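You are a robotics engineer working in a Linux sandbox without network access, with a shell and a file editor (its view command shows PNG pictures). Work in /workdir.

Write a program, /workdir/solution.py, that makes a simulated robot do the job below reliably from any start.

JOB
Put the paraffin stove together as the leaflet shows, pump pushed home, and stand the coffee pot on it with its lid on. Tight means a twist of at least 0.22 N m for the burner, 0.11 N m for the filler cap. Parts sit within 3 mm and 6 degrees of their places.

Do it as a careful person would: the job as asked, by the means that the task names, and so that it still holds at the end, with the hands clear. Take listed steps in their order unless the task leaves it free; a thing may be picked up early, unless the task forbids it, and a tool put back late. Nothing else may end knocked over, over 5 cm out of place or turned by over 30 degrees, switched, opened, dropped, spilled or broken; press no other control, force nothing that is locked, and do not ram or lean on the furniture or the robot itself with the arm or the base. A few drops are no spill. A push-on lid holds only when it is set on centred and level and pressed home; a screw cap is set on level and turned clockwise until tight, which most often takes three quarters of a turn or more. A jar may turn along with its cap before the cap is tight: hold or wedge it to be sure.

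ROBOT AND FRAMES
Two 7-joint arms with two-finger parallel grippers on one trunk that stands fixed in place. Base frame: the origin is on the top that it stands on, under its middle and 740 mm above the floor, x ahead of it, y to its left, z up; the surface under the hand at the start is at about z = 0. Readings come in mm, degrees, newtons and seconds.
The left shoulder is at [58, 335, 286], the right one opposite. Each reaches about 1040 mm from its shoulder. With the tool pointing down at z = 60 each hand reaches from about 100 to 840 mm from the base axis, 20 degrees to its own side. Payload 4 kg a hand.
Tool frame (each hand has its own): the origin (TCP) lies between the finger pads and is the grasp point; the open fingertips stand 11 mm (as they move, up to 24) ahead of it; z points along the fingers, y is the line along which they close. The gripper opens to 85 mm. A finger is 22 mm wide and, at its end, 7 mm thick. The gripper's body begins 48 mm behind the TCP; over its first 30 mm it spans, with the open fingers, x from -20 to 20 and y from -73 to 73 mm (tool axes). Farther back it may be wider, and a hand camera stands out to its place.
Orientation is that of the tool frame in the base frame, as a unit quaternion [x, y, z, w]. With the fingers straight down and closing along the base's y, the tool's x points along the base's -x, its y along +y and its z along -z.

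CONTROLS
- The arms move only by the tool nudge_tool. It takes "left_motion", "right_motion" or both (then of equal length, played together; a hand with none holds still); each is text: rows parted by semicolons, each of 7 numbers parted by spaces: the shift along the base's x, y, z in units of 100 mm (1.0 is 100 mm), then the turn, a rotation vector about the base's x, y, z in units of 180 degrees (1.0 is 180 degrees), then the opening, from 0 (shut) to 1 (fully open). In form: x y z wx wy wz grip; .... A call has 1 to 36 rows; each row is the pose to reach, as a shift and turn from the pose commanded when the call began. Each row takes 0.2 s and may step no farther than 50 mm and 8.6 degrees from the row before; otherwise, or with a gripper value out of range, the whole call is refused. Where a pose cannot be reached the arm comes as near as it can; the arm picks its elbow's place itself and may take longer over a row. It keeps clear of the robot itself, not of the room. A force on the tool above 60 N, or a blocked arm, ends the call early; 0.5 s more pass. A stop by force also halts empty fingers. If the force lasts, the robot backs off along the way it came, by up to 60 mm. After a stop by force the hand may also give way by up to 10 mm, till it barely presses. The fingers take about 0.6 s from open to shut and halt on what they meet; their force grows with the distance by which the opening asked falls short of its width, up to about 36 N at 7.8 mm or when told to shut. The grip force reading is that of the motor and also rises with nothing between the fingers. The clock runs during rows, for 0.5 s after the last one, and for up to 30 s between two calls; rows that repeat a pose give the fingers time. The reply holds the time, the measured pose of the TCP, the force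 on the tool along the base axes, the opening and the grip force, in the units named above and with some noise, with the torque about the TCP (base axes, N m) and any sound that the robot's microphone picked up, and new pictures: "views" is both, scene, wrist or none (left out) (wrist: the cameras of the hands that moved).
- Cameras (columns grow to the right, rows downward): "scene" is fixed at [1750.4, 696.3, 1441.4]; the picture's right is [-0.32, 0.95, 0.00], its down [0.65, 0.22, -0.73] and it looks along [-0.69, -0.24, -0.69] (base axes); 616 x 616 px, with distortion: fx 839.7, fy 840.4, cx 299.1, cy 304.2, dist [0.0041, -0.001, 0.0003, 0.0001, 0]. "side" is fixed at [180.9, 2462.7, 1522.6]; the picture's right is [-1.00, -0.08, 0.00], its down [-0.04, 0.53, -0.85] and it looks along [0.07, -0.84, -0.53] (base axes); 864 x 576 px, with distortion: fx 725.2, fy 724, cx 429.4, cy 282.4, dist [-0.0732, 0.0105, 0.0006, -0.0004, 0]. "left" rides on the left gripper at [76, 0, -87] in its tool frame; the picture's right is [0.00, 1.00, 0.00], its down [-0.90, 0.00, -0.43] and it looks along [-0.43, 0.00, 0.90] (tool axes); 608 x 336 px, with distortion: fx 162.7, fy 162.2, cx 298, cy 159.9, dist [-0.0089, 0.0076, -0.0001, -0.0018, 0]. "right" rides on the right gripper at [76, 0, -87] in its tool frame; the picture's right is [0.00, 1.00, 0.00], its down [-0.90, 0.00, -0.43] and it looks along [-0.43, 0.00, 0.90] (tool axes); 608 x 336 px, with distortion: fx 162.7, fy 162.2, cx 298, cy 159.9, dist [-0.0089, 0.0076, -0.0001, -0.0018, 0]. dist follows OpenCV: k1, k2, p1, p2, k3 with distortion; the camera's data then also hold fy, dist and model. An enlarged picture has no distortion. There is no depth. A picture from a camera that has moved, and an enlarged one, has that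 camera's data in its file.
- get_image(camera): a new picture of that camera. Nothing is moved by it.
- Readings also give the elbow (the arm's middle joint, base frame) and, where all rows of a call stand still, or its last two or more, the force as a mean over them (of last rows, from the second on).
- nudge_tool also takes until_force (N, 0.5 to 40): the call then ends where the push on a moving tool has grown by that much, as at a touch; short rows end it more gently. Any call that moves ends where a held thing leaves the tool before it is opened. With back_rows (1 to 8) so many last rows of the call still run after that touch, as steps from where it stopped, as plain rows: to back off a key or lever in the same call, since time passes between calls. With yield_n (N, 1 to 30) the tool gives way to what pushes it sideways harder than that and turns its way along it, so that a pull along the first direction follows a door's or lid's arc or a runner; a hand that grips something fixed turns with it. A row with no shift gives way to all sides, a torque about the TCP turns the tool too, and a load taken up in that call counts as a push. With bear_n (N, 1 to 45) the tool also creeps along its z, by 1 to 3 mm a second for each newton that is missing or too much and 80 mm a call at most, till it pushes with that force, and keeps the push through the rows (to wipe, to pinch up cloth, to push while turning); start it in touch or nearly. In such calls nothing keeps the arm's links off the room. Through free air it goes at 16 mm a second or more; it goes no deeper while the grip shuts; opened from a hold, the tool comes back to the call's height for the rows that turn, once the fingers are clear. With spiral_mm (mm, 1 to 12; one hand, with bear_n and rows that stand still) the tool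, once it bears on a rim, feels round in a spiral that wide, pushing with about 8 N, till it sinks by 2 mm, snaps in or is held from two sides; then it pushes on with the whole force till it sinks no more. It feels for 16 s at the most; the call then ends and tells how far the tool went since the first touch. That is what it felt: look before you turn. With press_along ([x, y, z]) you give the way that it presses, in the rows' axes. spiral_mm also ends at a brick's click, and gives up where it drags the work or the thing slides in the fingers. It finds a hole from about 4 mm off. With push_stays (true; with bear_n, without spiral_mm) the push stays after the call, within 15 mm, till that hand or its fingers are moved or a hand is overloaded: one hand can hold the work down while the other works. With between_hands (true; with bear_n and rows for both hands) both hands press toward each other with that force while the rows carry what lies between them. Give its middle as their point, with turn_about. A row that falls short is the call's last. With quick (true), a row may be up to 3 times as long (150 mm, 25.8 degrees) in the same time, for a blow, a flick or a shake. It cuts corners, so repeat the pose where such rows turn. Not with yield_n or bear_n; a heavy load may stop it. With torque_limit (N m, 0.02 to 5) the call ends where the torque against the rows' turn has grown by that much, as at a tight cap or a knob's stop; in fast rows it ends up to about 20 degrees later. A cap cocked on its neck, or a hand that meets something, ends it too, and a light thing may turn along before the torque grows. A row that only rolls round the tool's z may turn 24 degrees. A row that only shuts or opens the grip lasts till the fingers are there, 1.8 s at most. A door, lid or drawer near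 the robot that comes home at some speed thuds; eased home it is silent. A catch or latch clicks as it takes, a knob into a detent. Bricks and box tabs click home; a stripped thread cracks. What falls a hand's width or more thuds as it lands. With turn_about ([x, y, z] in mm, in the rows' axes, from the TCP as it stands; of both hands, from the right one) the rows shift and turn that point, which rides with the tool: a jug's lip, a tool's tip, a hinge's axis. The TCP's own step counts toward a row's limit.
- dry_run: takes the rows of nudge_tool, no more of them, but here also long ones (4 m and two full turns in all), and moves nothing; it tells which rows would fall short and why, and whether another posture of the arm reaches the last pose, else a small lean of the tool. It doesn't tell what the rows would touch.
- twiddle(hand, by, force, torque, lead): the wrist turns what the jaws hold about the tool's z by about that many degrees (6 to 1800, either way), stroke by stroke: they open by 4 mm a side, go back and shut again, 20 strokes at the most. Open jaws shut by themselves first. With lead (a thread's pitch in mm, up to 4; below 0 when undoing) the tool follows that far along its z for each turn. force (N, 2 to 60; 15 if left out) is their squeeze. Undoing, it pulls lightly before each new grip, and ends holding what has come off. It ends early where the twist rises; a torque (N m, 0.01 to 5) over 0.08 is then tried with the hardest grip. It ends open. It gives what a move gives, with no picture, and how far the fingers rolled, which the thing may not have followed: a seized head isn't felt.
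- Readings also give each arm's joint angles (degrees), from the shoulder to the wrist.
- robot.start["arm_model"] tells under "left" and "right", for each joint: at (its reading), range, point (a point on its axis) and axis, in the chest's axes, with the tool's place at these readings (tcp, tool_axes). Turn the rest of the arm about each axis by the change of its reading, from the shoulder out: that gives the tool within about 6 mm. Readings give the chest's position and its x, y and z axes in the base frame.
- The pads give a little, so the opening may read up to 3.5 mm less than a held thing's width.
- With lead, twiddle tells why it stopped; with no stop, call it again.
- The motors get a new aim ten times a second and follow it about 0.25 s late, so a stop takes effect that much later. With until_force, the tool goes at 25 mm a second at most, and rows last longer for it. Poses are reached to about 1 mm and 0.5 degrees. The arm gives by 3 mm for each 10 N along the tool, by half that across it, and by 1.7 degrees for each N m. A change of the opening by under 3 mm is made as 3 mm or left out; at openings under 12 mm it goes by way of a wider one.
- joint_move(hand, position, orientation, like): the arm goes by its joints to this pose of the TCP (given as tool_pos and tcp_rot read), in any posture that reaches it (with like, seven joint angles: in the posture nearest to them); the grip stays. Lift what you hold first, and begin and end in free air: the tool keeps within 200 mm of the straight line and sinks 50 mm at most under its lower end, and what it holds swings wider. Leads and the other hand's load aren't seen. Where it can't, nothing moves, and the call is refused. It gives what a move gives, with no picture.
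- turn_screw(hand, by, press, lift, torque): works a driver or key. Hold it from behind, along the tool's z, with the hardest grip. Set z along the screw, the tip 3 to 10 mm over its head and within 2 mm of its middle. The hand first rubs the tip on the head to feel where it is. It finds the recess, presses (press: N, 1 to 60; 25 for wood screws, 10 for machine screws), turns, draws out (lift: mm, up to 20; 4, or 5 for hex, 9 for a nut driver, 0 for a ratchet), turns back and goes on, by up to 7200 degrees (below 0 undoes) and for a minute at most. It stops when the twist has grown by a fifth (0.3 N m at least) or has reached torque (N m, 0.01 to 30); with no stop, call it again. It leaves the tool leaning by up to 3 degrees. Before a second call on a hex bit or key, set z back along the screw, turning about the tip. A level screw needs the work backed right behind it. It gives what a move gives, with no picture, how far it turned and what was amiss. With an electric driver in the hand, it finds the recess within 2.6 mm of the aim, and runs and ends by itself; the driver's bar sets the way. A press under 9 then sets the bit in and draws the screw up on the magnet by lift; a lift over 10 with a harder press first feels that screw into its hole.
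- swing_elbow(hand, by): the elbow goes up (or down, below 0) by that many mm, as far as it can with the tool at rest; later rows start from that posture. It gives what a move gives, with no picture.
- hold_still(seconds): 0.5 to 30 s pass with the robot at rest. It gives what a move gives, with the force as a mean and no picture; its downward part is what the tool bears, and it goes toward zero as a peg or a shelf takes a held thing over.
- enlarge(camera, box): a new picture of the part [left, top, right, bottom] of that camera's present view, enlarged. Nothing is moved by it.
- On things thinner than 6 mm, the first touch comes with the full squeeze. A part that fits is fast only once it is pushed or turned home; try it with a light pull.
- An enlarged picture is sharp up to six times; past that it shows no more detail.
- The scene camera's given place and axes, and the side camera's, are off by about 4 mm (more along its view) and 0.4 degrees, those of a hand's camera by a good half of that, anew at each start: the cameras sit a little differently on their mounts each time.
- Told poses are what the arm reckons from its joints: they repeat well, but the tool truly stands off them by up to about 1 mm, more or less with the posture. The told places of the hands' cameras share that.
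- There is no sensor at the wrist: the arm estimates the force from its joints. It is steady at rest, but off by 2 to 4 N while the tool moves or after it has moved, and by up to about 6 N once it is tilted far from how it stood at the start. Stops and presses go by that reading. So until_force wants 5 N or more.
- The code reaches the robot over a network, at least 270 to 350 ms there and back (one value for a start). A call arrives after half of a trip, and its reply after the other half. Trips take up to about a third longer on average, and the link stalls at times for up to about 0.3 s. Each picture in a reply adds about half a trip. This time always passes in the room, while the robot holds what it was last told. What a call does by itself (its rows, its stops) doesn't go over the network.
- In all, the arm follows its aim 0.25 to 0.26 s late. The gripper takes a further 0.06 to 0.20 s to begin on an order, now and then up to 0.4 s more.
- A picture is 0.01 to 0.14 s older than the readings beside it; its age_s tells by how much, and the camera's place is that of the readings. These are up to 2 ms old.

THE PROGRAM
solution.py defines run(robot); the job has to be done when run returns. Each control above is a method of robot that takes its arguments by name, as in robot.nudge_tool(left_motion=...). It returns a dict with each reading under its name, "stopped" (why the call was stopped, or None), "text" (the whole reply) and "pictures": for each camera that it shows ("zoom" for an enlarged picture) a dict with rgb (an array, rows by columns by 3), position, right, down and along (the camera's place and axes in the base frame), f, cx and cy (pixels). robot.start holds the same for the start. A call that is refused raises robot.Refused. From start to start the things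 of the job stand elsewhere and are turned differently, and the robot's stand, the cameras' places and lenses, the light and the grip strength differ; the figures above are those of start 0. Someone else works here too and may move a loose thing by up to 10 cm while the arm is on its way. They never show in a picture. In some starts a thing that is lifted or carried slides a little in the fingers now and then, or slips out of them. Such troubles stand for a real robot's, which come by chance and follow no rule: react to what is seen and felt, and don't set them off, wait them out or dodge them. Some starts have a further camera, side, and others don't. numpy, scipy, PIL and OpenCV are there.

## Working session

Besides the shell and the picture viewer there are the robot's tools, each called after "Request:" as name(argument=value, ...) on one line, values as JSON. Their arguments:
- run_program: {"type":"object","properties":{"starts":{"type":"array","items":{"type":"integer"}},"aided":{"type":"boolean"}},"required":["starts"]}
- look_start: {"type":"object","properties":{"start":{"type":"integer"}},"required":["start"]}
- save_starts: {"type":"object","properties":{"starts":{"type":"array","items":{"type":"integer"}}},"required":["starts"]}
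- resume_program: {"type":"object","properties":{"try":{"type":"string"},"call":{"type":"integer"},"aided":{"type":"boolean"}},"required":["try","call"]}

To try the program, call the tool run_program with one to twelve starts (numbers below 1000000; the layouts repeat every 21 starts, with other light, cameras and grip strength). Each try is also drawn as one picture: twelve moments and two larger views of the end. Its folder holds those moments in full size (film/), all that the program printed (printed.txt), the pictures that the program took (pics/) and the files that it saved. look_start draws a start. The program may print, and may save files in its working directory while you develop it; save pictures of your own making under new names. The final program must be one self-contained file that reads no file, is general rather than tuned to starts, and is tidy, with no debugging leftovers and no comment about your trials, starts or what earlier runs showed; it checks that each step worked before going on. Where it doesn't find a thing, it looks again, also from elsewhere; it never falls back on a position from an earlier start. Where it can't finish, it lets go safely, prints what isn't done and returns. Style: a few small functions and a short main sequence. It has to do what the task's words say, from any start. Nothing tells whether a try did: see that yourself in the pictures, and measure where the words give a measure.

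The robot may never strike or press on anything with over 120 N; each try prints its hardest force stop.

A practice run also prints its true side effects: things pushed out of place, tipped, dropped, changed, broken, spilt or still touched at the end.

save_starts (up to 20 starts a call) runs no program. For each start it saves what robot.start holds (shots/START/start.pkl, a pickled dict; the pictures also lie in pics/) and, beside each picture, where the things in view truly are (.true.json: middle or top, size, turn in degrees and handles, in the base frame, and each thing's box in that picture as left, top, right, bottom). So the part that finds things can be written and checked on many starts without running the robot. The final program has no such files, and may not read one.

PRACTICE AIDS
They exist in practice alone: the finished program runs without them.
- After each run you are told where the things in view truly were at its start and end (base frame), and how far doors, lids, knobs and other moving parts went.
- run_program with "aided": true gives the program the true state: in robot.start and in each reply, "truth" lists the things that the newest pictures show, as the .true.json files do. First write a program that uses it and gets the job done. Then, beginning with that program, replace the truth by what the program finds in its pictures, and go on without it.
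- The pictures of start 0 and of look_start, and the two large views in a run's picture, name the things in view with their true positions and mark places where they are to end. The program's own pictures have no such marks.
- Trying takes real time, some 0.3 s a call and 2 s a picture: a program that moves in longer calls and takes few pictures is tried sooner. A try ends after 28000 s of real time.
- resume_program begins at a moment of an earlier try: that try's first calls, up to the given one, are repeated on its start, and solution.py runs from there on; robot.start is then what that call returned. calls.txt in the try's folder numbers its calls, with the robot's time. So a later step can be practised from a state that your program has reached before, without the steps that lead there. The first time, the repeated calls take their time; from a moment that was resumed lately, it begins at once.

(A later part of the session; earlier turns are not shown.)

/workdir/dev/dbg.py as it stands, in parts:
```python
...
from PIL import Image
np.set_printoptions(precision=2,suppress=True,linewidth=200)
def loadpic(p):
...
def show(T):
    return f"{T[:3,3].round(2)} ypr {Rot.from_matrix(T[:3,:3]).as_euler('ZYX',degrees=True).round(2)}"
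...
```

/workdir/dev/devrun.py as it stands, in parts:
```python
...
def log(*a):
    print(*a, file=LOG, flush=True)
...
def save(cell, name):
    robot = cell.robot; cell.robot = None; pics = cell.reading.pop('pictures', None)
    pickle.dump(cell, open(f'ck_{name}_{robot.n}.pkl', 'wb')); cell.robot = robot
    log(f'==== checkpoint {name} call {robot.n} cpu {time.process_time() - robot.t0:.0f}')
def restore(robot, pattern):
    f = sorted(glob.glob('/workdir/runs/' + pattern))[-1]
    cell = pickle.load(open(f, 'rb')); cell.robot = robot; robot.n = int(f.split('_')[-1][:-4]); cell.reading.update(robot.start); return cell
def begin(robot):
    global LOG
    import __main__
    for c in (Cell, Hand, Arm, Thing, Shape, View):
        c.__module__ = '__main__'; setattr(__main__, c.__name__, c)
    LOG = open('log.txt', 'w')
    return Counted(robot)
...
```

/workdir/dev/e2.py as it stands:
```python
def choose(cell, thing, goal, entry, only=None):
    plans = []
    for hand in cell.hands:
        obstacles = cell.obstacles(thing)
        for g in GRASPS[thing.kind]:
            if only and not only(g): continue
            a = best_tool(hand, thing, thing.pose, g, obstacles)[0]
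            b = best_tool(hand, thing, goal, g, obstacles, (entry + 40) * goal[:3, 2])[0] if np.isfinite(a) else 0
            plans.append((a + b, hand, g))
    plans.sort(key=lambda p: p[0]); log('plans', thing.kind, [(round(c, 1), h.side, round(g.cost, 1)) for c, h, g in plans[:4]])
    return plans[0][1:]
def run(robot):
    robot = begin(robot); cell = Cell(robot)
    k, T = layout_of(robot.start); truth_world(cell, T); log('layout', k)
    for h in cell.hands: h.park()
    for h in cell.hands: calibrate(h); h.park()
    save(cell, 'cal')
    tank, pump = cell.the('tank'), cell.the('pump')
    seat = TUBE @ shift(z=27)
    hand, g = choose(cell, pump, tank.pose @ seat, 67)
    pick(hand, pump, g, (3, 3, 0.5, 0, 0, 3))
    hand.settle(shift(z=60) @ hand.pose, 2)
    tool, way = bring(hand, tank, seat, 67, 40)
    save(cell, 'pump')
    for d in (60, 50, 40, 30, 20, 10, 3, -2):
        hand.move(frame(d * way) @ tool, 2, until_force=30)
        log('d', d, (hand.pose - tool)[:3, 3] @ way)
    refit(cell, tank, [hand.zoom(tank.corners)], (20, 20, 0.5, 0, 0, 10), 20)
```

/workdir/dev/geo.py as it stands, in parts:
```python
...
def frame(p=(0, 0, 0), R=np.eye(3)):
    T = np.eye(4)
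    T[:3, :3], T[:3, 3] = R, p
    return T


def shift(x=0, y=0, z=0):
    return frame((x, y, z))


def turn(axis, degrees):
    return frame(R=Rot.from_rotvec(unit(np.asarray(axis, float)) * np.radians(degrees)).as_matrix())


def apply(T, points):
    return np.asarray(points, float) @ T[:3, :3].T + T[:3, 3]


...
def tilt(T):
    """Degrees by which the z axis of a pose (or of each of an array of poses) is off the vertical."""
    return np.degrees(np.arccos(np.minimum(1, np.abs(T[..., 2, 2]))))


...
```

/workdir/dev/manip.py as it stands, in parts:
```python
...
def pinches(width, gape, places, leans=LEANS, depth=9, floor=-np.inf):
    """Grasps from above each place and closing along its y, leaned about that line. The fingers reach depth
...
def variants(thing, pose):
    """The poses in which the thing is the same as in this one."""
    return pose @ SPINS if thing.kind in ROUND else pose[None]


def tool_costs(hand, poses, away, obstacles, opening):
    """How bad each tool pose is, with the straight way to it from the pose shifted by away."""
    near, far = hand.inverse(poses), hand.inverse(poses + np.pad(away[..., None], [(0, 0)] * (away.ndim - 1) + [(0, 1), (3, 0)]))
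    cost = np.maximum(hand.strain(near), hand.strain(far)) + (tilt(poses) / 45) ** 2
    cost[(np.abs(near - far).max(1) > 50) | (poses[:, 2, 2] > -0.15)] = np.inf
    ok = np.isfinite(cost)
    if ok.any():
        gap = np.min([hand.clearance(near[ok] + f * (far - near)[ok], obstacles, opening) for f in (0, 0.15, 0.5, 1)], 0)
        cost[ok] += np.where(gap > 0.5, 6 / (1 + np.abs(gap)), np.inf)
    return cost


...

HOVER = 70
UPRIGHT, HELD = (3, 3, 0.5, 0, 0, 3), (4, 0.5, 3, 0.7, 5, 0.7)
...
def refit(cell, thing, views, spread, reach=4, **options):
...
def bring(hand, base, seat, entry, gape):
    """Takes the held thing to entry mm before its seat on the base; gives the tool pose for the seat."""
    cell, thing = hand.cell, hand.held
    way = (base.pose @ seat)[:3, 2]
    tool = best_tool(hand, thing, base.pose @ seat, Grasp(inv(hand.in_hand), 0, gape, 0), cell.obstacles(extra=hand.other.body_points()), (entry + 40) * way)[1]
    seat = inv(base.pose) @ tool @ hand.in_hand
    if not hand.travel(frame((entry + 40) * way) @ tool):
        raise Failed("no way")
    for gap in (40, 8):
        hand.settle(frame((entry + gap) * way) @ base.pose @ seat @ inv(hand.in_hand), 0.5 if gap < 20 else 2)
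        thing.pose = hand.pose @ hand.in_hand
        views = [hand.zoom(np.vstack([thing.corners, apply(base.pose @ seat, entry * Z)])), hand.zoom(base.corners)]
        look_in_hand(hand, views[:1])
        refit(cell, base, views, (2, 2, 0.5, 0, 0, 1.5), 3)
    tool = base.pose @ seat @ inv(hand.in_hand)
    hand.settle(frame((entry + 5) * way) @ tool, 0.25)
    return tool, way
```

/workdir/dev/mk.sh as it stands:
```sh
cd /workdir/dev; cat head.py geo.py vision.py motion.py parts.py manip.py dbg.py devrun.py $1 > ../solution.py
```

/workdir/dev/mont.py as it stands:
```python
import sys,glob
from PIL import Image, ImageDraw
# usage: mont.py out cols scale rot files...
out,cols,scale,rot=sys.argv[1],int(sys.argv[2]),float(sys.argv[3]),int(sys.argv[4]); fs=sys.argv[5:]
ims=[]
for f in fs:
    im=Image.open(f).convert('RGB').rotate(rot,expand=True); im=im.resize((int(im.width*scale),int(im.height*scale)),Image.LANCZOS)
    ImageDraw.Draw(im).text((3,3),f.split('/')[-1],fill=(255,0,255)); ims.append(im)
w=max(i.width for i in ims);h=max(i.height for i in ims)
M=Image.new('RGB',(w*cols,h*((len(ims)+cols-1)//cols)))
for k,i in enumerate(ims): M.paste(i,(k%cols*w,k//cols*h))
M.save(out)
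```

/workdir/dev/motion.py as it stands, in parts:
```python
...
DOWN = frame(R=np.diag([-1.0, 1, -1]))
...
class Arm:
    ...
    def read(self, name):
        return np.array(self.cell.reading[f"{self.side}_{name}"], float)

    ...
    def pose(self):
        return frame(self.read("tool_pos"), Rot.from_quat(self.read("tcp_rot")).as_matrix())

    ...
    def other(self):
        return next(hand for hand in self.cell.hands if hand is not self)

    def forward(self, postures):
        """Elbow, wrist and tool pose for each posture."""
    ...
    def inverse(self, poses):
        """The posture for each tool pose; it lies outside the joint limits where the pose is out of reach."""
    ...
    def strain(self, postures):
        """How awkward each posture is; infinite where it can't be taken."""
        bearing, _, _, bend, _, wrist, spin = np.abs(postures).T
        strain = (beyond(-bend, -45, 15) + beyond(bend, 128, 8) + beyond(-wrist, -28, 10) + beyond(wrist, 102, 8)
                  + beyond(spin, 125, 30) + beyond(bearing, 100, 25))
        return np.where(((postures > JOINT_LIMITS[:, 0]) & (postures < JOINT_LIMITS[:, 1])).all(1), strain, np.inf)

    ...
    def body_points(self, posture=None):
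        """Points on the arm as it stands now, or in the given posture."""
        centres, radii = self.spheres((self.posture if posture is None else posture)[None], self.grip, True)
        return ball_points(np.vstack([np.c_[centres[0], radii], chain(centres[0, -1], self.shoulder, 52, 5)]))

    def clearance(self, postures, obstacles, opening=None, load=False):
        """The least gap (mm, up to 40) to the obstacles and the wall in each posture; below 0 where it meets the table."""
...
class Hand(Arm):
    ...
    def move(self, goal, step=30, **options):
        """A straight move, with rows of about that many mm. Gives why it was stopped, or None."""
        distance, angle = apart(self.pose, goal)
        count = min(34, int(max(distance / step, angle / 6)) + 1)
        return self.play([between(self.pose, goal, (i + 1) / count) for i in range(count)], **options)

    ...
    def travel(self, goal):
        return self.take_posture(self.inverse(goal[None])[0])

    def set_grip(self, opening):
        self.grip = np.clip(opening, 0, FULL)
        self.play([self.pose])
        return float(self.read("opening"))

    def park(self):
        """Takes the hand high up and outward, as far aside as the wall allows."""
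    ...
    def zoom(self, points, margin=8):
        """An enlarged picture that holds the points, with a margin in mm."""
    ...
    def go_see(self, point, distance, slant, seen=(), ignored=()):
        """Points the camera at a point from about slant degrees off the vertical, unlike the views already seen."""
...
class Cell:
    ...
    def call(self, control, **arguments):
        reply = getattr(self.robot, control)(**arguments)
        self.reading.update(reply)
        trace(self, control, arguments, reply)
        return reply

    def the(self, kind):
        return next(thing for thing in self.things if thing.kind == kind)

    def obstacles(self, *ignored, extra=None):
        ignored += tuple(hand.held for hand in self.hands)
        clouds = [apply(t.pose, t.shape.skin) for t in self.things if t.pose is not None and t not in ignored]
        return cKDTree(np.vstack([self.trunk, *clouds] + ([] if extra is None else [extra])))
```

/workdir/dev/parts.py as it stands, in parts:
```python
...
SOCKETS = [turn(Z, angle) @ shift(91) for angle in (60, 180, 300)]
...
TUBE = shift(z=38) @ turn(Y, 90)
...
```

```bash
cd /workdir && cut -c1-250 runs/010_start7/log.txt; python3 dev/mont.py tmp/a.png 3 1 0 runs/010_start7/fit*pump* runs/010_start7/film/11*
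```

```text
layout 7
#1 t=5.2 joint_move  L p=[387.6, 466.3, 483.9] F=[1.7, -1.1, -1.0] T=[0.29, 0.23, -0.1] w=85.1 q=[-20, 0, 2, 75, 1, 95, 82] 
#2 t=10.4 joint_move  L p=[223.5, 612.9, 594.7] F=[0.4, -0.3, 0.2] T=[0.08, 0.09, -0.05] w=85.1 q=[-56, -5, 4, 60, 0, 105, 0] 
#3 t=14.9 joint_move  R p=[464.7, -440.5, 453.5] F=[-0.6, -1.4, -1.1] T=[0.04, -0.13, 0.03] w=85.1 q=[-22, 9, -12, 70, 5, 92, 70] 
#4 t=19.5 joint_move  R p=[223.1, -612.6, 594.4] F=[-0.6, -0.2, 0.0] T=[-0.02, -0.21, -0.03] w=85.1 q=[-57, -5, 2, 60, 1, 105, 0] 
#5 t=22.7 joint_move  L p=[466.5, 411.9, 416.8] F=[1.2, -0.8, 0.0] T=[0.11, 0.14, 0.09] w=85.1 q=[-19, 9, 2, 78, -13, 87, -33] 
#6 t=25.6 joint_move  L p=[407.8, 86.6, 240.9] F=[1.2, -2.2, -0.7] T=[0.36, 0.04, -0.22] w=85.1 q=[16, 22, -1, 97, -26, 68, -66] 
#7 t=None enlarge {'camera': 'left', 'box': [186, 29, 416, 156]} 
#8 t=31.9 joint_move  L p=[394.7, -22.9, 241.3] F=[-0.1, -1.1, 0.1] T=[0.12, 0.13, -0.17] w=85.1 q=[52, 45, -1, 57, 10, 102, 22] 
#9 t=None enlarge {'camera': 'left', 'box': [186, 31, 407, 153]} 
#10 t=35.2 joint_move  L p=[366.4, -6.1, 246.8] F=[1.0, -1.5, 1.2] T=[0.22, 0.19, 0.02] w=85.1 q=[59, 30, -2, 82, 21, 80, 51] 
#11 t=37.8 joint_move  L p=[320.5, 19.0, 241.9] F=[2.8, -0.9, 0.2] T=[0.09, 0.45, 0.16] w=85.1 q=[66, 15, -3, 108, 30, 58, 80] 
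#12 t=None enlarge {'camera': 'left', 'box': [184, 31, 404, 153]} 
#13 t=44.3 joint_move  L p=[340.8, 57.4, 245.4] F=[0.7, -1.5, 0.1] T=[0.14, 0.07, -0.06] w=85.1 q=[47, 12, 2, 106, 1, 58, -15] 
#14 t=None enlarge {'camera': 'left', 'box': [182, 48, 400, 168]} 
   fit tank 0.58 [378.82  35.78   0.  ] ypr [-1.27 -0.    0.  ] moved [0.31 0.83 0.  ] ypr [-0.27 -0.    0.  ]
   fit tank 0.58 [378.82  35.78   0.  ] ypr [-1.37 -0.    0.  ] moved [-0. -0.  0.] ypr [-0.11 -0.    0.  ]
   mount [ 1.78  0.64 -0.78] ypr [ 0.32 -0.18 -0.05]
#15 t=47.9 joint_move  L p=[465.4, 264.1, 364.6] F=[1.0, -1.3, -0.7] T=[0.24, 0.08, -0.05] w=85.1 q=[15, 6, 6, 90, 0, 74, -9] 
#16 t=50.5 joint_move  L p=[410.9, 496.5, 485.8] F=[2.0, -0.4, -0.1] T=[0.1, 0.26, 0.02] w=85.1 q=[-10, 0, 15, 76, 0, 89, -4] 
#17 t=53.7 joint_move  L p=[222.8, 613.1, 594.6] F=[2.0, 0.1, -0.1] T=[0.07, 0.3, 0.02] w=85.1 q=[-56, -5, 4, 60, 0, 105, 0] 
#18 t=56.7 joint_move  R p=[492.3, -385.5, 422.4] F=[1.1, -1.1, -0.4] T=[0.06, 0.19, -0.03] w=85.1 q=[-15, 10, 2, 76, -13, 86, -37] 
#19 t=59.6 joint_move  R p=[409.2, -15.3, 240.1] F=[-0.7, -1.3, -0.1] T=[0.3, 0.11, -0.06] w=85.1 q=[25, 26, -2, 92, -26, 67, -75] 
#20 t=None enlarge {'camera': 'right', 'box': [183, 30, 406, 154]} 
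#21 t=67.2 joint_move  R p=[362.8, 94.0, 240.3] F=[-0.2, -1.3, -0.2] T=[-0.05, 0.04, 0.02] w=85.1 q=[64, 46, -1, 54, 17, 99, 40] 
#22 t=None enlarge {'camera': 'right', 'box': [194, 48, 394, 159]} 
#23 t=70.6 joint_move  R p=[363.9, 63.1, 247.5] F=[0.3, -1.8, 0.6] T=[0.08, -0.03, 0.05] w=85.1 q=[66, 29, 1, 84, 22, 70, 75] 
#24 t=73.4 joint_move  R p=[320.8, 19.7, 240.9] F=[0.9, -1.7, -0.2] T=[0.13, 0.08, 0.2] w=85.1 q=[65, 11, -2, 113, 30, 43, 109] 
#25 t=None enlarge {'camera': 'right', 'box': [184, 31, 405, 153]} 
#26 t=81.5 joint_move  R p=[370.9, 31.7, 249.9] F=[-0.2, -0.9, -1.9] T=[0.22, 0.19, 0.04] w=85.1 q=[49, 29, 1, 79, -2, 77, -17] 
#27 t=None enlarge {'camera': 'right', 'box': [196, 45, 411, 164]} 
   fit tank 0.63 [379.07  36.01   0.  ] ypr [-0.84 -0.    0.  ] moved [0.24 0.24 0.  ] ypr [ 0.53 -0.    0.  ]
   fit tank 0.64 [379.07  36.01   0.  ] ypr [-0.82 -0.    0.  ] moved [0.01 0.   0.  ] ypr [ 0.02 -0.    0.  ]
   mount [ 0.64  0.99 -1.99] ypr [0.03 0.13 0.06]
#28 t=85.3 joint_move  R p=[508.8, -228.5, 377.7] F=[-1.4, -0.7, 0.0] T=[-0.04, -0.1, -0.01] w=85.1 q=[13, 18, 2, 73, -2, 86, -11] 
#29 t=88.1 joint_move  R p=[434.9, -493.4, 495.4] F=[0.5, 0.2, -0.8] T=[-0.19, 0.11, 0.0] w=85.1 q=[-22, 6, 3, 66, -1, 96, -5] 
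#30 t=90.7 joint_move  R p=[223.2, -613.3, 594.3] F=[0.1, -2.2, -1.2] T=[0.07, -0.07, 0.18] w=85.1 q=[-56, -5, 4, 60, 0, 105, 0] 
==== checkpoint cal call 30 cpu 2
plans pump [(np.float64(inf), 'left', 0.0), (np.float64(inf), 'left', 0.2), (np.float64(inf), 'left', 0.2), (np.float64(inf), 'left', 0.9)]
#31 t=92.3 nudge_tool  L p=[223.3, 613.1, 594.4] F=[2.0, -0.2, 0.0] T=[0.03, 0.27, 0.05] w=85.1 
#32 t=96.1 joint_move  L p=[508.2, 444.5, 466.1] F=[1.4, -0.9, 0.6] T=[0.14, 0.22, 0.04] w=85.1 q=[-12, 12, 3, 66, 0, 90, 55] 
#33 t=99.9 joint_move  L p=[526.7, 50.7, 295.6] F=[2.4, -0.5, 0.4] T=[0.11, 0.31, -0.06] w=85.1 q=[31, 28, 0, 72, 0, 73, 109] 
#34 t=103.6 joint_move  L p=[195.8, -215.7, 107.0] F=[0.7, -0.6, -1.7] T=[0.16, 0.05, -0.03] w=85.1 q=[74, 45, -3, 77, 3, 58, 161] 
#35 t=None enlarge {'camera': 'left', 'box': [196, 59, 397, 171]} 
   fit pump 0.45 [ 153.45 -140.85   19.69] ypr [-60.62  90.     0.  ] moved [0.31 1.86 1.11] ypr [-0.   -0.    1.62]
#36 t=106.0 nudge_tool  L p=[195.9, -216.7, 66.7] F=[1.2, -1.6, -1.5] T=[0.31, 0.22, 0.03] w=40.0 
#37 t=107.0 nudge_tool  L p=[196.5, -216.5, 67.0] F=[1.2, -1.2, -1.3] T=[0.16, 0.17, 0.01] w=40.0 
#38 t=109.3 nudge_tool {'until_force': 10} L p=[196.1, -216.0, 36.7] F=[0.6, -1.2, -1.0] T=[0.2, -0.02, 0.06] w=40.0 
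#39 t=110.4 nudge_tool  L p=[196.1, -217.1, 36.7] F=[0.5, -1.0, -0.7] T=[0.15, 0.08, 0.04] w=40.0 
#40 t=111.9 nudge_tool  L p=[196.3, -217.3, 36.9] F=[0.7, -1.0, -0.6] T=[0.14, 0.1, 0.05] w=19.6 
#41 t=113.3 nudge_tool  L p=[196.0, -217.5, 97.7] F=[0.6, -1.2, -1.9] T=[0.25, 0.1, -0.01] w=19.6 
```

View /workdir/tmp/a.png

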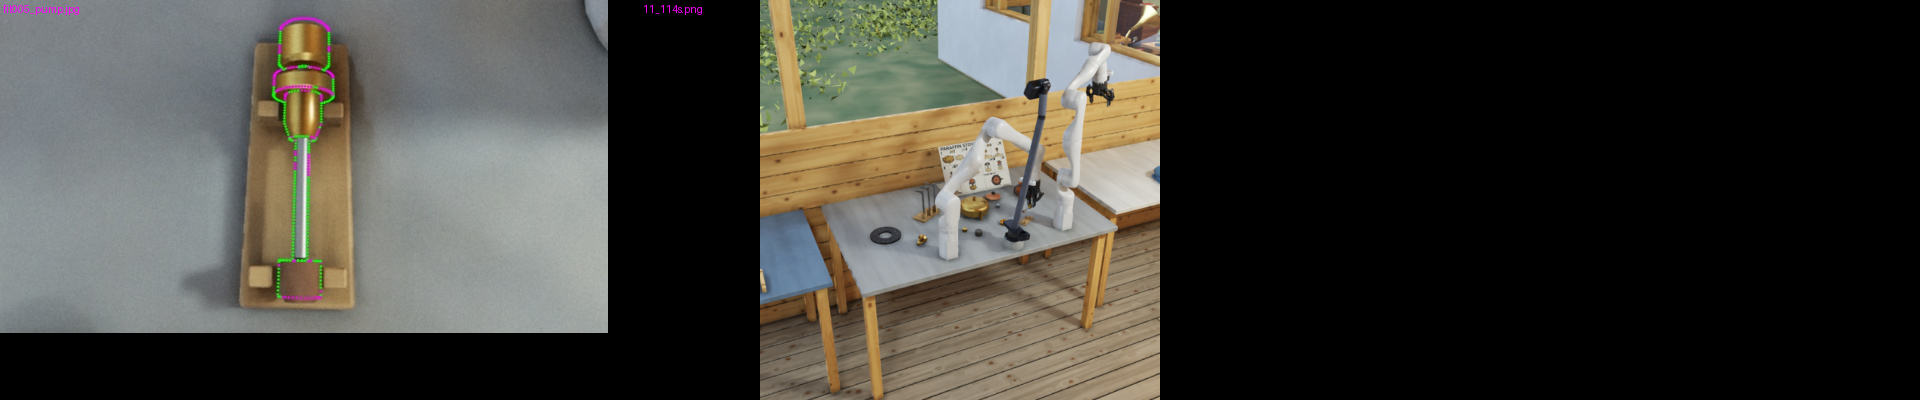

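```bash
cd /workdir && python3 - <<'E'
s=open('dev/manip.py').read()
old=s[s.index('def tool_costs'):s.index('HOVER = 70')]
new='''def tool_costs(hand, way, obstacles, opening):
    """How bad each of several straight ways is; way[k][i] is the k-th corner of the i-th of them."""
    corners = np.array([hand.inverse(poses) for poses in way])
    cost = np.max([hand.strain(postures) for postures in corners], 0) + (tilt(way[0]) / 45) ** 2
    cost[(np.ptp(corners, axis=0).max(1) > 50) | (way[0][:, 2, 2] > -0.15)] = np.inf
    ok = np.isfinite(cost)
    if ok.any():
        stages = [a + f * (b - a) for a, b in zip(corners[:, ok], corners[1:, ok]) for f in (0, 0.15, 0.5)] + [corners[-1, ok]]
        gap = np.min([hand.clearance(postures, obstacles, opening) for postures in stages], 0)
        cost[ok] += np.where(gap > 0.5, 6 / (1 + np.abs(gap)), np.inf)
    return cost


def best_tool(hand, thing, pose, grasp, obstacles, entry=None):
    """Cost and tool pose for the grasp on the thing at that pose. The hand comes along its fingers,
    or, with the thing, from above and then for entry mm along the thing's z."""
    poses = variants(thing, pose) @ grasp.pose
    if entry is None:
        way = [poses, poses @ shift(z=-HOVER)]
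    else:
        before = frame((entry + 8) * pose[:3, 2]) @ poses
        way = [poses, before, shift(z=32) @ before]
    cost = grasp.cost + tool_costs(hand, way, obstacles, grasp.gape)
    return cost.min(), poses[cost.argmin()]


'''
s=s.replace(old,new)
s=s.replace("cell.obstacles(extra=hand.other.body_points()), (entry + 40) * way)[1]","cell.obstacles(extra=hand.other.body_points()), entry)[1]")
s=s.replace("if not hand.travel(frame((entry + 40) * way) @ tool):","if not hand.travel(frame((entry + 8) * way + 32 * Z) @ tool):")
s=s.replace("for gap in (40, 8):","for gap in (32, 0):").replace("frame((entry + gap) * way) @ base.pose","frame((entry + 8) * way + gap * Z) @ base.pose")
open('dev/manip.py','w').write(s)
s=open('dev/e2.py').read()
s=s.replace("(entry + 40) * goal[:3, 2])","entry)")
a=s.index("    robot = begin(robot)"); b=s.index("    tank, pump =")
s=s[:a]+"    robot = begin(robot); cell = restore(robot, '010_start7/ck_cal_*')\n"+s[b:]
open('dev/e2.py','w').write(s)
s=open('dev/dbg.py').read()
s=s.replace("np.set_printoptions","import warnings; warnings.filterwarnings('ignore',message='Gimbal')\nnp.set_printoptions",1)
open('dev/dbg.py','w').write(s)
E
sh dev/mk.sh e2.py
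```

```text
(no output)
```

Request:
resume_program(try="010_start7", call=30)

```text
start 7: the program ran to its end; ended at 149 s after 40 calls; force stops 0; side effects: stove pump is still touched; picture: runs/011_start7/film.png
truly, at the start (base frame, mm): stove tank middle [377.0, 35.0, 52.0], turned -1.0 degrees; pump plunger middle [176.0, -182.0, 20.0], turned 31.0 degrees; spirit cup middle [202.0, -58.0, 7.0], turned 49.0 degrees; small burner cap middle [375.0, -110.0, 10.0], turned -164.0 degrees; large burner cap middle [159.0, 117.0, 14.0], turned 35.0 degrees; stove leg middle [485.0, 250.0, 99.0], turned -149.0 degrees; stove leg middle [459.0, 293.0, 99.0], turned -149.0 degrees; stove leg middle [433.0, 336.0, 99.0], turned -149.0 degrees; pot ring middle [344.0, 561.0, 5.0], turned -151.0 degrees; copper coffee pot middle [451.0, -338.0, 46.0], turned 104.0 degrees; coffee pot lid middle [488.0, -142.0, 21.0], turned 65.0 degrees; filler cap middle [219.0, 168.0, 9.0], turned 162.0 degrees; burner middle [201.0, 418.0, 20.0], turned 121.0 degrees; stove leaflet middle [684.0, -111.0, 133.0], turned -90.0 degrees; leg stand middle [454.0, 290.0, 23.0], turned -59.0 degrees; burner peg middle [245.0, 245.0, 12.0], turned -90.0 degrees
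truly, at the end (base frame, mm): stove tank middle [364.0, 36.0, 52.0], turned -1.0 degrees; pump plunger middle [455.0, 35.0, 41.0], turned 65.0 degrees; spirit cup middle [202.0, -58.0, 7.0], turned 49.0 degrees; small burner cap middle [375.0, -110.0, 10.0], turned -164.0 degrees; large burner cap middle [159.0, 117.0, 14.0], turned 35.0 degrees; stove leg middle [485.0, 250.0, 99.0], turned -149.0 degrees; stove leg middle [459.0, 293.0, 99.0], turned -149.0 degrees; stove leg middle [433.0, 336.0, 99.0], turned -149.0 degrees; pot ring middle [344.0, 561.0, 5.0], turned -151.0 degrees; copper coffee pot middle [451.0, -338.0, 46.0], turned 104.0 degrees; coffee pot lid middle [488.0, -142.0, 21.0], turned 65.0 degrees; filler cap middle [219.0, 168.0, 9.0], turned 162.0 degrees; burner middle [201.0, 418.0, 20.0], turned 121.0 degrees; stove leaflet middle [684.0, -111.0, 133.0], turned -90.0 degrees; leg stand middle [454.0, 290.0, 23.0], turned -59.0 degrees; burner peg middle [245.0, 245.0, 12.0], turned -90.0 degrees
```

```bash
cd /workdir && cut -c1-250 runs/011_start7/log.txt | tail -n +14; python3 dev/mont.py tmp/a.png 2 0.8 0 runs/011_start7/fit*
```

```text
#42 t=111.1 nudge_tool  L p=[194.3, -214.3, 37.3] F=[1.1, -1.3, -1.4] T=[0.13, 0.0, 0.04] w=39.6 
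#43 t=112.2 nudge_tool  L p=[194.1, -213.5, 35.9] F=[0.9, -0.8, -2.1] T=[0.21, 0.08, 0.01] w=39.6 
#44 t=113.2 nudge_tool  L p=[193.7, -214.5, 37.3] F=[0.9, -1.2, -1.6] T=[0.18, 0.16, 0.02] w=39.6 
#45 t=114.7 nudge_tool  L p=[193.9, -214.4, 37.4] F=[0.8, -1.3, -1.6] T=[0.18, 0.16, 0.0] w=19.6 
#46 t=116.2 nudge_tool  L p=[194.4, -214.0, 97.8] F=[0.9, -0.5, -3.4] T=[-0.02, -0.04, 0.0] w=19.6 
#47 t=117.8 joint_move  L p=[196.5, -213.5, 160.4] F=[2.3, -1.7, -0.8] T=[0.25, 0.32, -0.07] w=19.6 q=[77, 34, -1, 89, 6, 45, -21] 
#48 t=120.8 joint_move  L p=[564.7, 32.9, 159.3] F=[1.6, -1.4, -2.1] T=[0.11, 0.15, 0.07] w=19.6 q=[35, 38, 2, 82, 7, 50, -37] 
#49 t=122.4 joint_move  L p=[564.8, 32.5, 87.2] F=[0.2, 0.0, -1.8] T=[0.0, 0.09, -0.02] w=19.6 q=[34, 43, 1, 86, 10, 40, -40] 
#50 t=None enlarge {'camera': 'left', 'box': [178, 165, 412, 294]} 
#51 t=None enlarge {'camera': 'left', 'box': [131, 154, 460, 336]} 
   fit pump 0.59 [478.16  34.77  66.58] ypr [166.12  88.45 167.14] moved [ 3.23  0.82 -3.04] ypr [0.17 1.59 0.32]
   fit tank 0.00 [379.07  36.01   0.  ] ypr [-0.82 -0.    0.  ] moved [0. 0. 0.] ypr [ 0.  0. -0.]
#52 t=124.6 nudge_tool  L p=[566.9, 33.5, 61.4] F=[2.1, -0.2, 0.3] T=[0.14, 0.35, 0.03] w=19.6 
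#53 t=125.7 nudge_tool  L p=[567.0, 32.3, 60.7] F=[2.1, -0.7, 0.4] T=[0.06, 0.33, -0.11] w=19.6 
#54 t=126.8 nudge_tool  L p=[567.1, 32.2, 60.3] F=[1.7, -0.8, 0.5] T=[0.23, 0.22, 0.04] w=19.6 
#55 t=127.8 nudge_tool  L p=[567.5, 32.7, 60.8] F=[2.2, -0.6, 0.3] T=[0.06, 0.39, -0.02] w=19.6 
#56 t=None enlarge {'camera': 'left', 'box': [180, 167, 409, 293]} 
#57 t=None enlarge {'camera': 'left', 'box': [70, 88, 518, 336]} 
   fit pump 0.61 [481.5   33.77  38.45] ypr [174.51  89.39 174.92] moved [-0.69 -0.47  0.04] ypr [-0.14  0.7  -0.16]
   fit tank 0.00 [379.07  36.01   0.  ] ypr [-0.82 -0.    0.  ] moved [0. 0. 0.] ypr [ 0.  0. -0.]
#58 t=130.1 nudge_tool  L p=[563.6, 33.3, 62.1] F=[1.7, -0.6, -0.1] T=[0.17, 0.28, -0.08] w=19.6 
#59 t=131.1 nudge_tool  L p=[563.5, 33.4, 61.1] F=[1.9, -0.8, 0.0] T=[0.17, 0.27, 0.07] w=19.6 
#60 t=132.2 nudge_tool  L p=[564.5, 33.4, 61.0] F=[1.4, -1.7, -0.1] T=[0.23, 0.15, 0.05] w=19.6 
#61 t=133.2 nudge_tool  L p=[564.0, 32.3, 61.6] F=[1.5, -1.3, 0.6] T=[0.25, 0.21, 0.13] w=19.6 
==== checkpoint pump call 61 cpu 1
#62 t=135.6 nudge_tool {'until_force': 30} L p=[551.9, 33.8, 60.0] F=[3.2, -0.6, -2.4] T=[0.11, 0.21, -0.03] w=19.6 
d 60 60.07525238844178
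#63 t=137.7 nudge_tool {'until_force': 30} L p=[541.5, 32.5, 61.4] F=[2.5, -0.9, -1.8] T=[0.07, 0.12, 0.17] w=19.6 
d 50 49.69481093982943
#64 t=139.5 nudge_tool {'until_force': 30} L p=[531.7, 33.7, 62.1] F=[3.3, -1.1, -1.0] T=[0.22, 0.5, 0.01] w=19.6 
d 40 39.8787232458475
#65 t=141.4 nudge_tool {'until_force': 30} L p=[521.3, 33.4, 62.0] F=[2.3, -0.9, 0.7] T=[0.09, 0.48, -0.01] w=19.6 
d 30 29.484047028735226
#66 t=143.3 nudge_tool {'until_force': 30} L p=[512.4, 34.0, 61.3] F=[2.3, -0.8, 1.4] T=[0.11, 0.49, 0.04] w=19.6 
d 20 20.57640791550904
#67 t=145.3 nudge_tool {'until_force': 30} L p=[501.8, 33.5, 61.4] F=[2.1, -0.4, 1.8] T=[0.18, 0.46, 0.02] w=19.6 
d 10 9.984598866025413
#68 t=147.0 nudge_tool {'until_force': 30} L p=[493.8, 33.8, 61.4] F=[1.6, -0.9, 0.1] T=[0.18, 0.39, 0.06] w=19.6 
d 3 1.9811391248403984
#69 t=148.3 nudge_tool {'until_force': 30} L p=[490.8, 34.0, 61.3] F=[1.7, -0.9, -0.7] T=[0.07, 0.17, 0.01] w=19.6 
d -2 -1.0214038053742425
#70 t=None enlarge {'camera': 'left', 'box': [74, 90, 518, 336]} 
   fit tank 0.30 [373.66  33.52   0.01] ypr [ 1.04 -0.    0.  ] moved [-5.38 -2.57  0.01] ypr [1.85 0.   0.  ]
```

View /workdir/tmp/a.png

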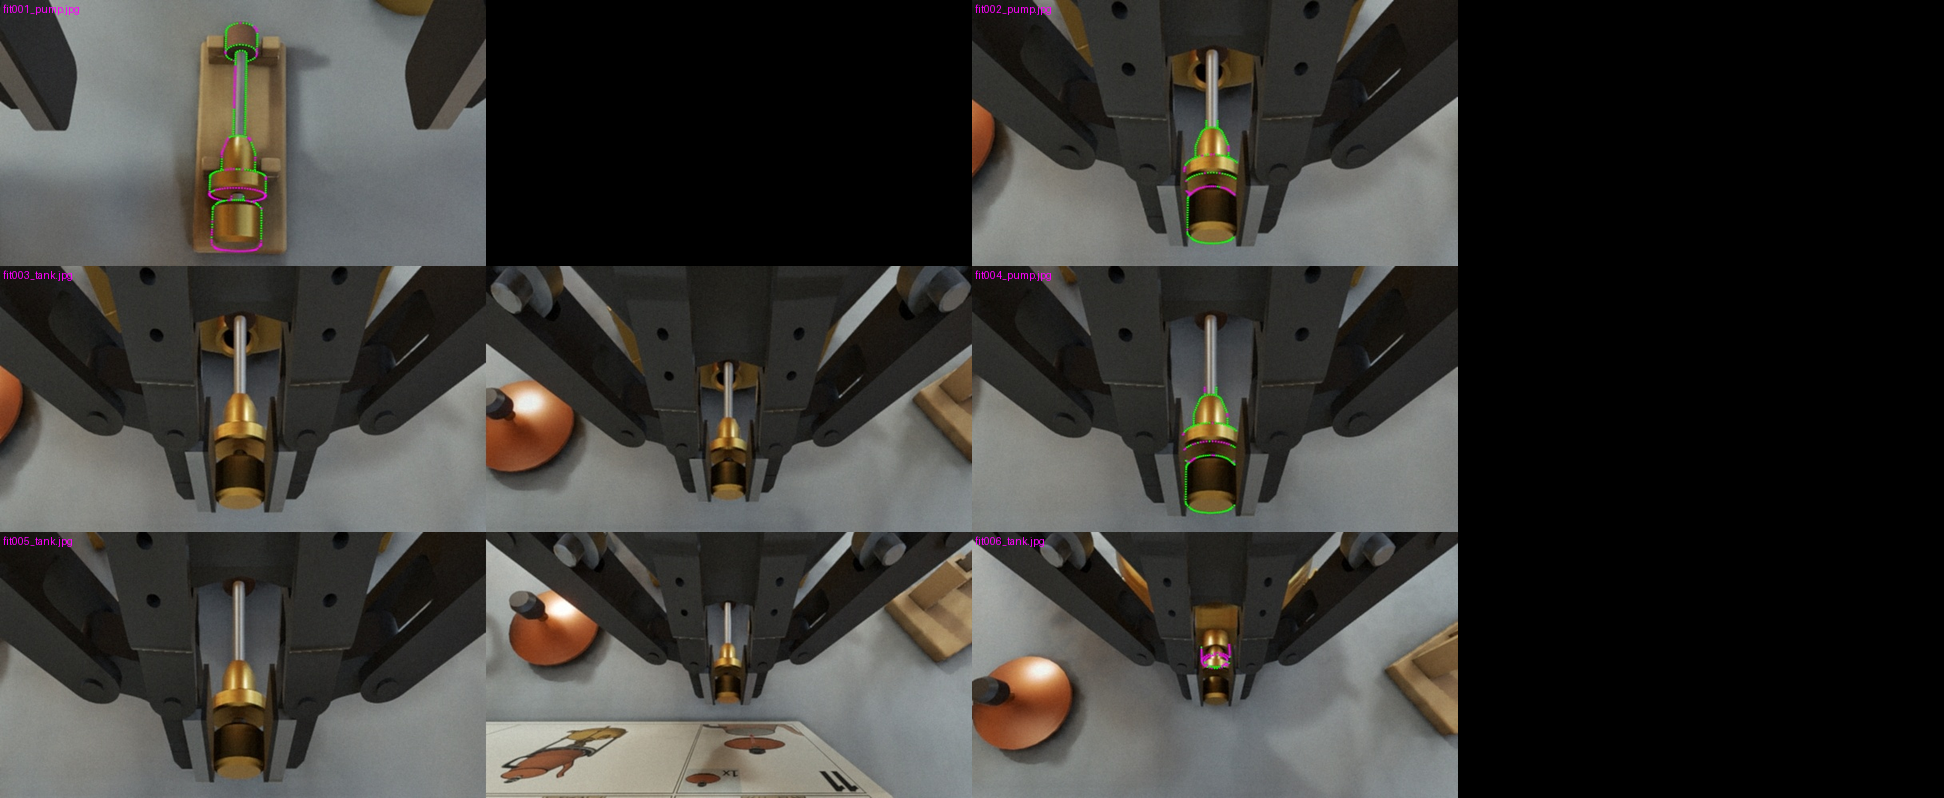

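```bash
cd /workdir && cat > dev/e3.py <<'E'
def run(robot):
    robot = begin(robot); cell = restore(robot, '011_start7/ck_pump_*')
    L, R = cell.hands
    tank = cell.the('tank')
    P = shift(250, -150, 250) @ turn(Z, 20) @ DOWN
    R.travel(P); cmd = R.forward(R.inverse(P[None]))[2][0]
    def err(): return np.r_[R.pose[:3, 3] - cmd[:3, 3], np.degrees(Rot.from_matrix(R.pose[:3, :3] @ cmd[:3, :3].T).as_rotvec())]
    out = [f'joint {err()}']
    rng = np.random.default_rng(0)
    for d, n, extra in [((0,0,0),1,0)]*2 + [((0,0,-30),2,0), ((0,0,0),1,0), ((0,0,-30),2,2), ((0,0,0),1,0)] + [((0.3,0,0),1,0)]*4 + [((-1,0,0),1,0)]*3 + [((0,1,0),1,0),((0,-1,0),1,0)]*2 + [((0,0,-5),5,0)]*4 + [((0,0,5),1,0)]*3+ [((0,0,-0.1),1,0)]*3:
        rows = [np.array(d) * min(1, (i + 1) / n) / 100 for i in range(n + extra)]
        cell.call('nudge_tool', right_motion='; '.join(f'{r[0]:.5f} {r[1]:.5f} {r[2]:.5f} 0 0 0 1' for r in rows))
        cmd = frame(d) @ cmd; out.append(f'{d} {n} {err()}')
    print('\n'.join(out), file=open('pos.txt', 'w'))
    g = pinches(10.6, 34, [SOCKETS[1] @ shift(4.5, 0, 48) @ turn(Z, 180)], [-12])[0]
    tool = tank.pose @ g.pose; log(show(tool), tool[:3, 2], R.inverse(tool[None]))
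    R.grip = 34
    log(R.travel(tool @ shift(z=-70)))
    refit(cell, tank, [R.zoom(tank.corners)], (2, 2, 0.5, 0, 0, 1.5), 3)
    tool = tank.pose @ g.pose
    R.move(tool, 5, until_force=8); R.set_grip(0)
    refit(cell, tank, [R.zoom(tank.corners)], (2, 2, 0.5, 0, 0, 1.5), 3)
    save(cell, 'held')
    way = tank.pose[:3, 0]; tool = frame(-72 * way) @ L.pose
    for d in (40, 15, 10, 5, 0, -4, -8, -12):
        s = L.move(frame(d * way) @ tool, 1 if d < 20 else 3, until_force=35)
        log('d', d, (L.pose - tool)[:3, 3] @ way, R.pose[:3, 3], R.read('contact_force'))
        if s: break
    L.zoom(np.vstack([apply(tank.pose, [[80, 0, 38], [130, 0, 38]])]), 20)
    L.set_grip(40); L.move(L.pose @ shift(z=-60)); R.set_grip(34); R.move(R.pose @ shift(z=-60)); R.park()
    cell.the('pump').pose = tank.pose @ TUBE @ shift(z=27); L.held = None; tank.riders.append(cell.the('pump'))
    L.go_see(apply(tank.pose, [90, 0, 38]), 200, 20); v = L.zoom(np.vstack([tank.corners, cell.the('pump').corners]))
    refit(cell, tank, [v], (4, 4, 0.5, 0, 0, 3), 6); refit(cell, cell.the('pump'), [L.zoom(cell.the('pump').corners)], (1, 1, 6, 1, 1, 0), 6)
    log('pump in tank', show(inv(tank.pose @ TUBE) @ cell.the('pump').pose))
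    save(cell, 'pumped')
E
sh dev/mk.sh e3.py
```

```text
(no output)
```

Request:
resume_program(try="011_start7", call=61)

```text
start 7: the program crashed; ended at 215 s after 47 calls; force stops 0; side effects: none; picture: runs/012_start7/film.png
truly, at the start (base frame, mm): stove tank middle [377.0, 35.0, 52.0], turned -1.0 degrees; pump plunger middle [176.0, -182.0, 20.0], turned 31.0 degrees; spirit cup middle [202.0, -58.0, 7.0], turned 49.0 degrees; small burner cap middle [375.0, -110.0, 10.0], turned -164.0 degrees; large burner cap middle [159.0, 117.0, 14.0], turned 35.0 degrees; stove leg middle [485.0, 250.0, 99.0], turned -149.0 degrees; stove leg middle [459.0, 293.0, 99.0], turned -149.0 degrees; stove leg middle [433.0, 336.0, 99.0], turned -149.0 degrees; pot ring middle [344.0, 561.0, 5.0], turned -151.0 degrees; copper coffee pot middle [451.0, -338.0, 46.0], turned 104.0 degrees; coffee pot lid middle [488.0, -142.0, 21.0], turned 65.0 degrees; filler cap middle [219.0, 168.0, 9.0], turned 162.0 degrees; burner middle [201.0, 418.0, 20.0], turned 121.0 degrees; stove leaflet middle [684.0, -111.0, 133.0], turned -90.0 degrees; leg stand middle [454.0, 290.0, 23.0], turned -59.0 degrees; burner peg middle [245.0, 245.0, 12.0], turned -90.0 degrees
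truly, at the end (base frame, mm): stove tank middle [376.0, 36.0, 52.0], turned -1.0 degrees; pump plunger middle [453.0, 34.0, 38.0], turned 89.0 degrees; spirit cup middle [202.0, -58.0, 7.0], turned 49.0 degrees; small burner cap middle [375.0, -110.0, 10.0], turned -164.0 degrees; large burner cap middle [159.0, 117.0, 14.0], turned 35.0 degrees; stove leg middle [485.0, 250.0, 99.0], turned -149.0 degrees; stove leg middle [459.0, 293.0, 99.0], turned -149.0 degrees; stove leg middle [433.0, 336.0, 99.0], turned -149.0 degrees; pot ring middle [344.0, 561.0, 5.0], turned -151.0 degrees; copper coffee pot middle [451.0, -338.0, 46.0], turned 104.0 degrees; coffee pot lid middle [488.0, -142.0, 21.0], turned 65.0 degrees; filler cap middle [219.0, 168.0, 9.0], turned 162.0 degrees; burner middle [201.0, 418.0, 20.0], turned 121.0 degrees; burner peg middle [245.0, 245.0, 12.0], turned -90.0 degrees; stove leaflet middle [684.0, -111.0, 133.0], turned -90.0 degrees; pump rest middle [177.0, -181.0, 11.0], turned -60.0 degrees
Traceback (most recent call last):
  File "solution.py", line 951, in run
    L.set_grip(40); L.move(L.pose @ shift(z=-60)); R.set_grip(34); R.move(R.pose @ shift(z=-60)); R.park()
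                                                                                                  ~~~~~~^^
  File "solution.py", line 514, in park
    raise Failed(f"the {self.side} arm found no way aside")
<run_path>.Failed: the right arm found no way aside
```

```bash
cd /workdir && cat runs/012_start7/pos.txt; grep -n -A40 "^\[" runs/012_start7/log.txt | cut -c1-330 | cut -d- -f2-; python3 dev/mont.py tmp/a.png 3 1 0 runs/012_start7/fit* $(ls runs/012_start7/pics/*.png | tail -1)
```

```text
joint [-0.1  -0.2   0.2  -0.21 -0.15 -0.3 ]
(0, 0, 0) 1 [-0.   -0.2   0.3  -0.21 -0.15  0.15]
(0, 0, 0) 1 [-0.   -0.2   0.3  -0.21 -0.15  0.15]
(0, 0, -30) 2 [ 0.1  -0.   -0.1  -0.21 -0.15  0.15]
(0, 0, 0) 1 [ 0.1  -0.    0.4  -0.21 -0.15  0.15]
(0, 0, -30) 2 [-0.4  -0.6   0.4  -0.21 -0.15  0.15]
(0, 0, 0) 1 [-0.4  -0.6   0.5  -0.21 -0.15  0.15]
(0.3, 0, 0) 1 [-0.7  -0.6   0.5  -0.21 -0.15  0.15]
(0.3, 0, 0) 1 [-1.   -0.6   0.5  -0.21 -0.15  0.15]
(0.3, 0, 0) 1 [ 0.4   0.1   0.4  -0.21 -0.15  0.15]
(0.3, 0, 0) 1 [ 0.1   0.1   0.5  -0.21 -0.15  0.15]
(-1, 0, 0) 1 [-0.    0.5   0.4  -0.21 -0.15  0.15]
(-1, 0, 0) 1 [-0.3   0.1   0.3  -0.19 -0.27  0.15]
(-1, 0, 0) 1 [-0.1   0.6   0.1  -0.21 -0.15  0.15]
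(0, 1, 0) 1 [-0.   -0.4   0.2  -0.21 -0.15  0.15]
(0, -1, 0) 1 [-0.    0.5   0.2  -0.21 -0.15  0.15]
(0, 1, 0) 1 [-0.   -0.5   0.2  -0.21 -0.15  0.15]
(0, -1, 0) 1 [-0.    0.6   0.2  -0.21 -0.15  0.15]
(0, 0, -5) 5 [-0.3  -0.3  -0.2  -0.21 -0.15  0.15]
(0, 0, -5) 5 [ 0.1   0.1   0.2  -0.21 -0.15  0.15]
(0, 0, -5) 5 [-0.1  -0.   -0.2  -0.21 -0.15  0.15]
(0, 0, -5) 5 [ 0.2  -0.2   0.   -0.21 -0.15  0.15]
(0, 0, 5) 1 [-0.2  -0.3   0.5  -0.07 -0.25  0.15]
(0, 0, 5) 1 [-0.1   0.1   0.   -0.21 -0.15  0.15]
(0, 0, 5) 1 [-0.   -0.2   0.1  -0.09 -0.13  0.15]
(0, 0, -0.1) 1 [-0.1  -0.3   0.   -0.21 -0.15  0.15]
(0, 0, -0.1) 1 [-0.   -0.3   0.1  -0.21 -0.15  0.15]
(0, 0, -0.1) 1 [-0.1  -0.3   0.2  -0.21 -0.15  0.15]
0.   -0.98] [[ 67.04  34.14   0.   114.44 -23.49  28.88 -91.75]]
#91 t=180.5 joint_move  R p=[266.0, 37.5, 131.3] F=[-0.9, -1.5, 0.4] T=[0.12, -0.23, 0.01] w=85.1 q=[67, 26, -2, 111, 19, 40, 96] 
True
#92 t=None enlarge {'camera': 'right', 'box': [185, 127, 408, 250]} 
   fit tank 0.63 [379.12  35.71   0.06] ypr [-0.82 -0.    0.  ] moved [ 0.05 -0.3   0.06] ypr [-0. -0.  0.]
#93 t=184.9 nudge_tool {'until_force': 8} R p=[280.1, 36.7, 63.4] F=[-0.8, -0.5, 0.2] T=[-0.09, -0.15, 0.08] w=34.4 
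#94 t=186.6 nudge_tool  R p=[279.9, 36.7, 63.1] F=[-0.2, -1.4, -0.8] T=[-0.02, -0.27, -0.1] w=10.4 
#95 t=None enlarge {'camera': 'right', 'box': [135, 144, 458, 322]} 
   fit tank 0.52 [379.25  35.65  -0.24] ypr [-0.42 -0.    0.  ] moved [ 0.13 -0.06 -0.3 ] ypr [ 0.4 -0.   0. ]
==== checkpoint held call 95 cpu 0
#96 t=190.2 nudge_tool {'until_force': 35} L p=[531.4, 32.4, 61.4] F=[1.8, -0.5, -0.2] T=[0.19, 0.31, -0.02] w=19.6 
d 40 40.40445409208766 [279.8  36.8  63.1] [-0.4 -1.1 -0.4]
#97 t=196.3 nudge_tool {'until_force': 35} L p=[506.3, 33.9, 61.2] F=[2.5, -1.7, -0.7] T=[0.31, 0.41, 0.09] w=19.6 
d 15 15.294240995243774 [279.8  36.8  63.1] [ 0.1 -1.1 -0.3]
#98 t=198.4 nudge_tool {'until_force': 35} L p=[501.9, 33.6, 61.6] F=[5.5, -3.0, -2.4] T=[0.41, 0.33, 0.08] w=19.6 
d 10 10.896531262760385 [278.6  37.   63.1] [-2.9 -1.2 -0.5]
#99 t=200.6 nudge_tool {'until_force': 35} L p=[498.8, 33.6, 61.6] F=[10.9, -1.7, -3.2] T=[0.33, 0.32, 0.03] w=19.6 
d 5 7.796612695731595 [276.3  37.3  63.1] [-7.  -0.7 -0.8]
#100 t=203.0 nudge_tool {'until_force': 35} L p=[487.7, 33.0, 60.1] F=[5.0, -0.4, -4.0] T=[0.28, 0.32, 0.02] w=19.6 
d 0 -3.298747609773361 [278.8  37.2  63.2] [-4.1 -0.7  0. ]
#101 t=204.3 nudge_tool {'until_force': 35} L p=[487.4, 33.6, 61.8] F=[5.1, -0.5, -4.8] T=[0.21, 0.13, 0.09] w=19.6 
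d -4 -3.60308773164507 [278.7  37.5  63.2] [-2.4  0.1  0.7]
#102 t=206.2 nudge_tool {'until_force': 35} L p=[485.3, 33.8, 63.1] F=[9.9, -0.9, -4.7] T=[0.13, 0.09, 0.03] w=19.6 
d -8 -5.7044815002583205 [276.9  37.7  63.3] [-6.9 -1.5  0.8]
#103 t=208.4 nudge_tool {'until_force': 35} L p=[483.1, 34.0, 62.6] F=[15.5, -0.3, -4.0] T=[0.09, 0.18, -0.07] w=19.6 
d -12 -7.9058736269530225 [274.7  37.1  63.2] [-10.5  -0.7   2.7]
#104 t=None enlarge {'camera': 'left', 'box': [200, 135, 389, 239]} 
#105 t=210.5 nudge_tool  L p=[475.3, 32.5, 62.0] F=[0.4, -0.8, -1.5] T=[0.17, 0.1, 0.08] w=40.3 
#106 t=212.0 nudge_tool  L p=[461.1, 32.6, 120.6] F=[1.7, -1.0, -1.7] T=[0.22, 0.21, 0.03] w=40.3 
#107 t=213.5 nudge_tool  R p=[280.4, 37.2, 63.0] F=[-0.6, -0.1, -0.4] T=[-0.13, 0.03, -0.27] w=34.4 
#108 t=214.9 nudge_tool  R p=[268.2, 37.1, 122.3] F=[-0.9, 0.1, 0.0] T=[-0.05, -0.12, -0.12] w=34.4 
```

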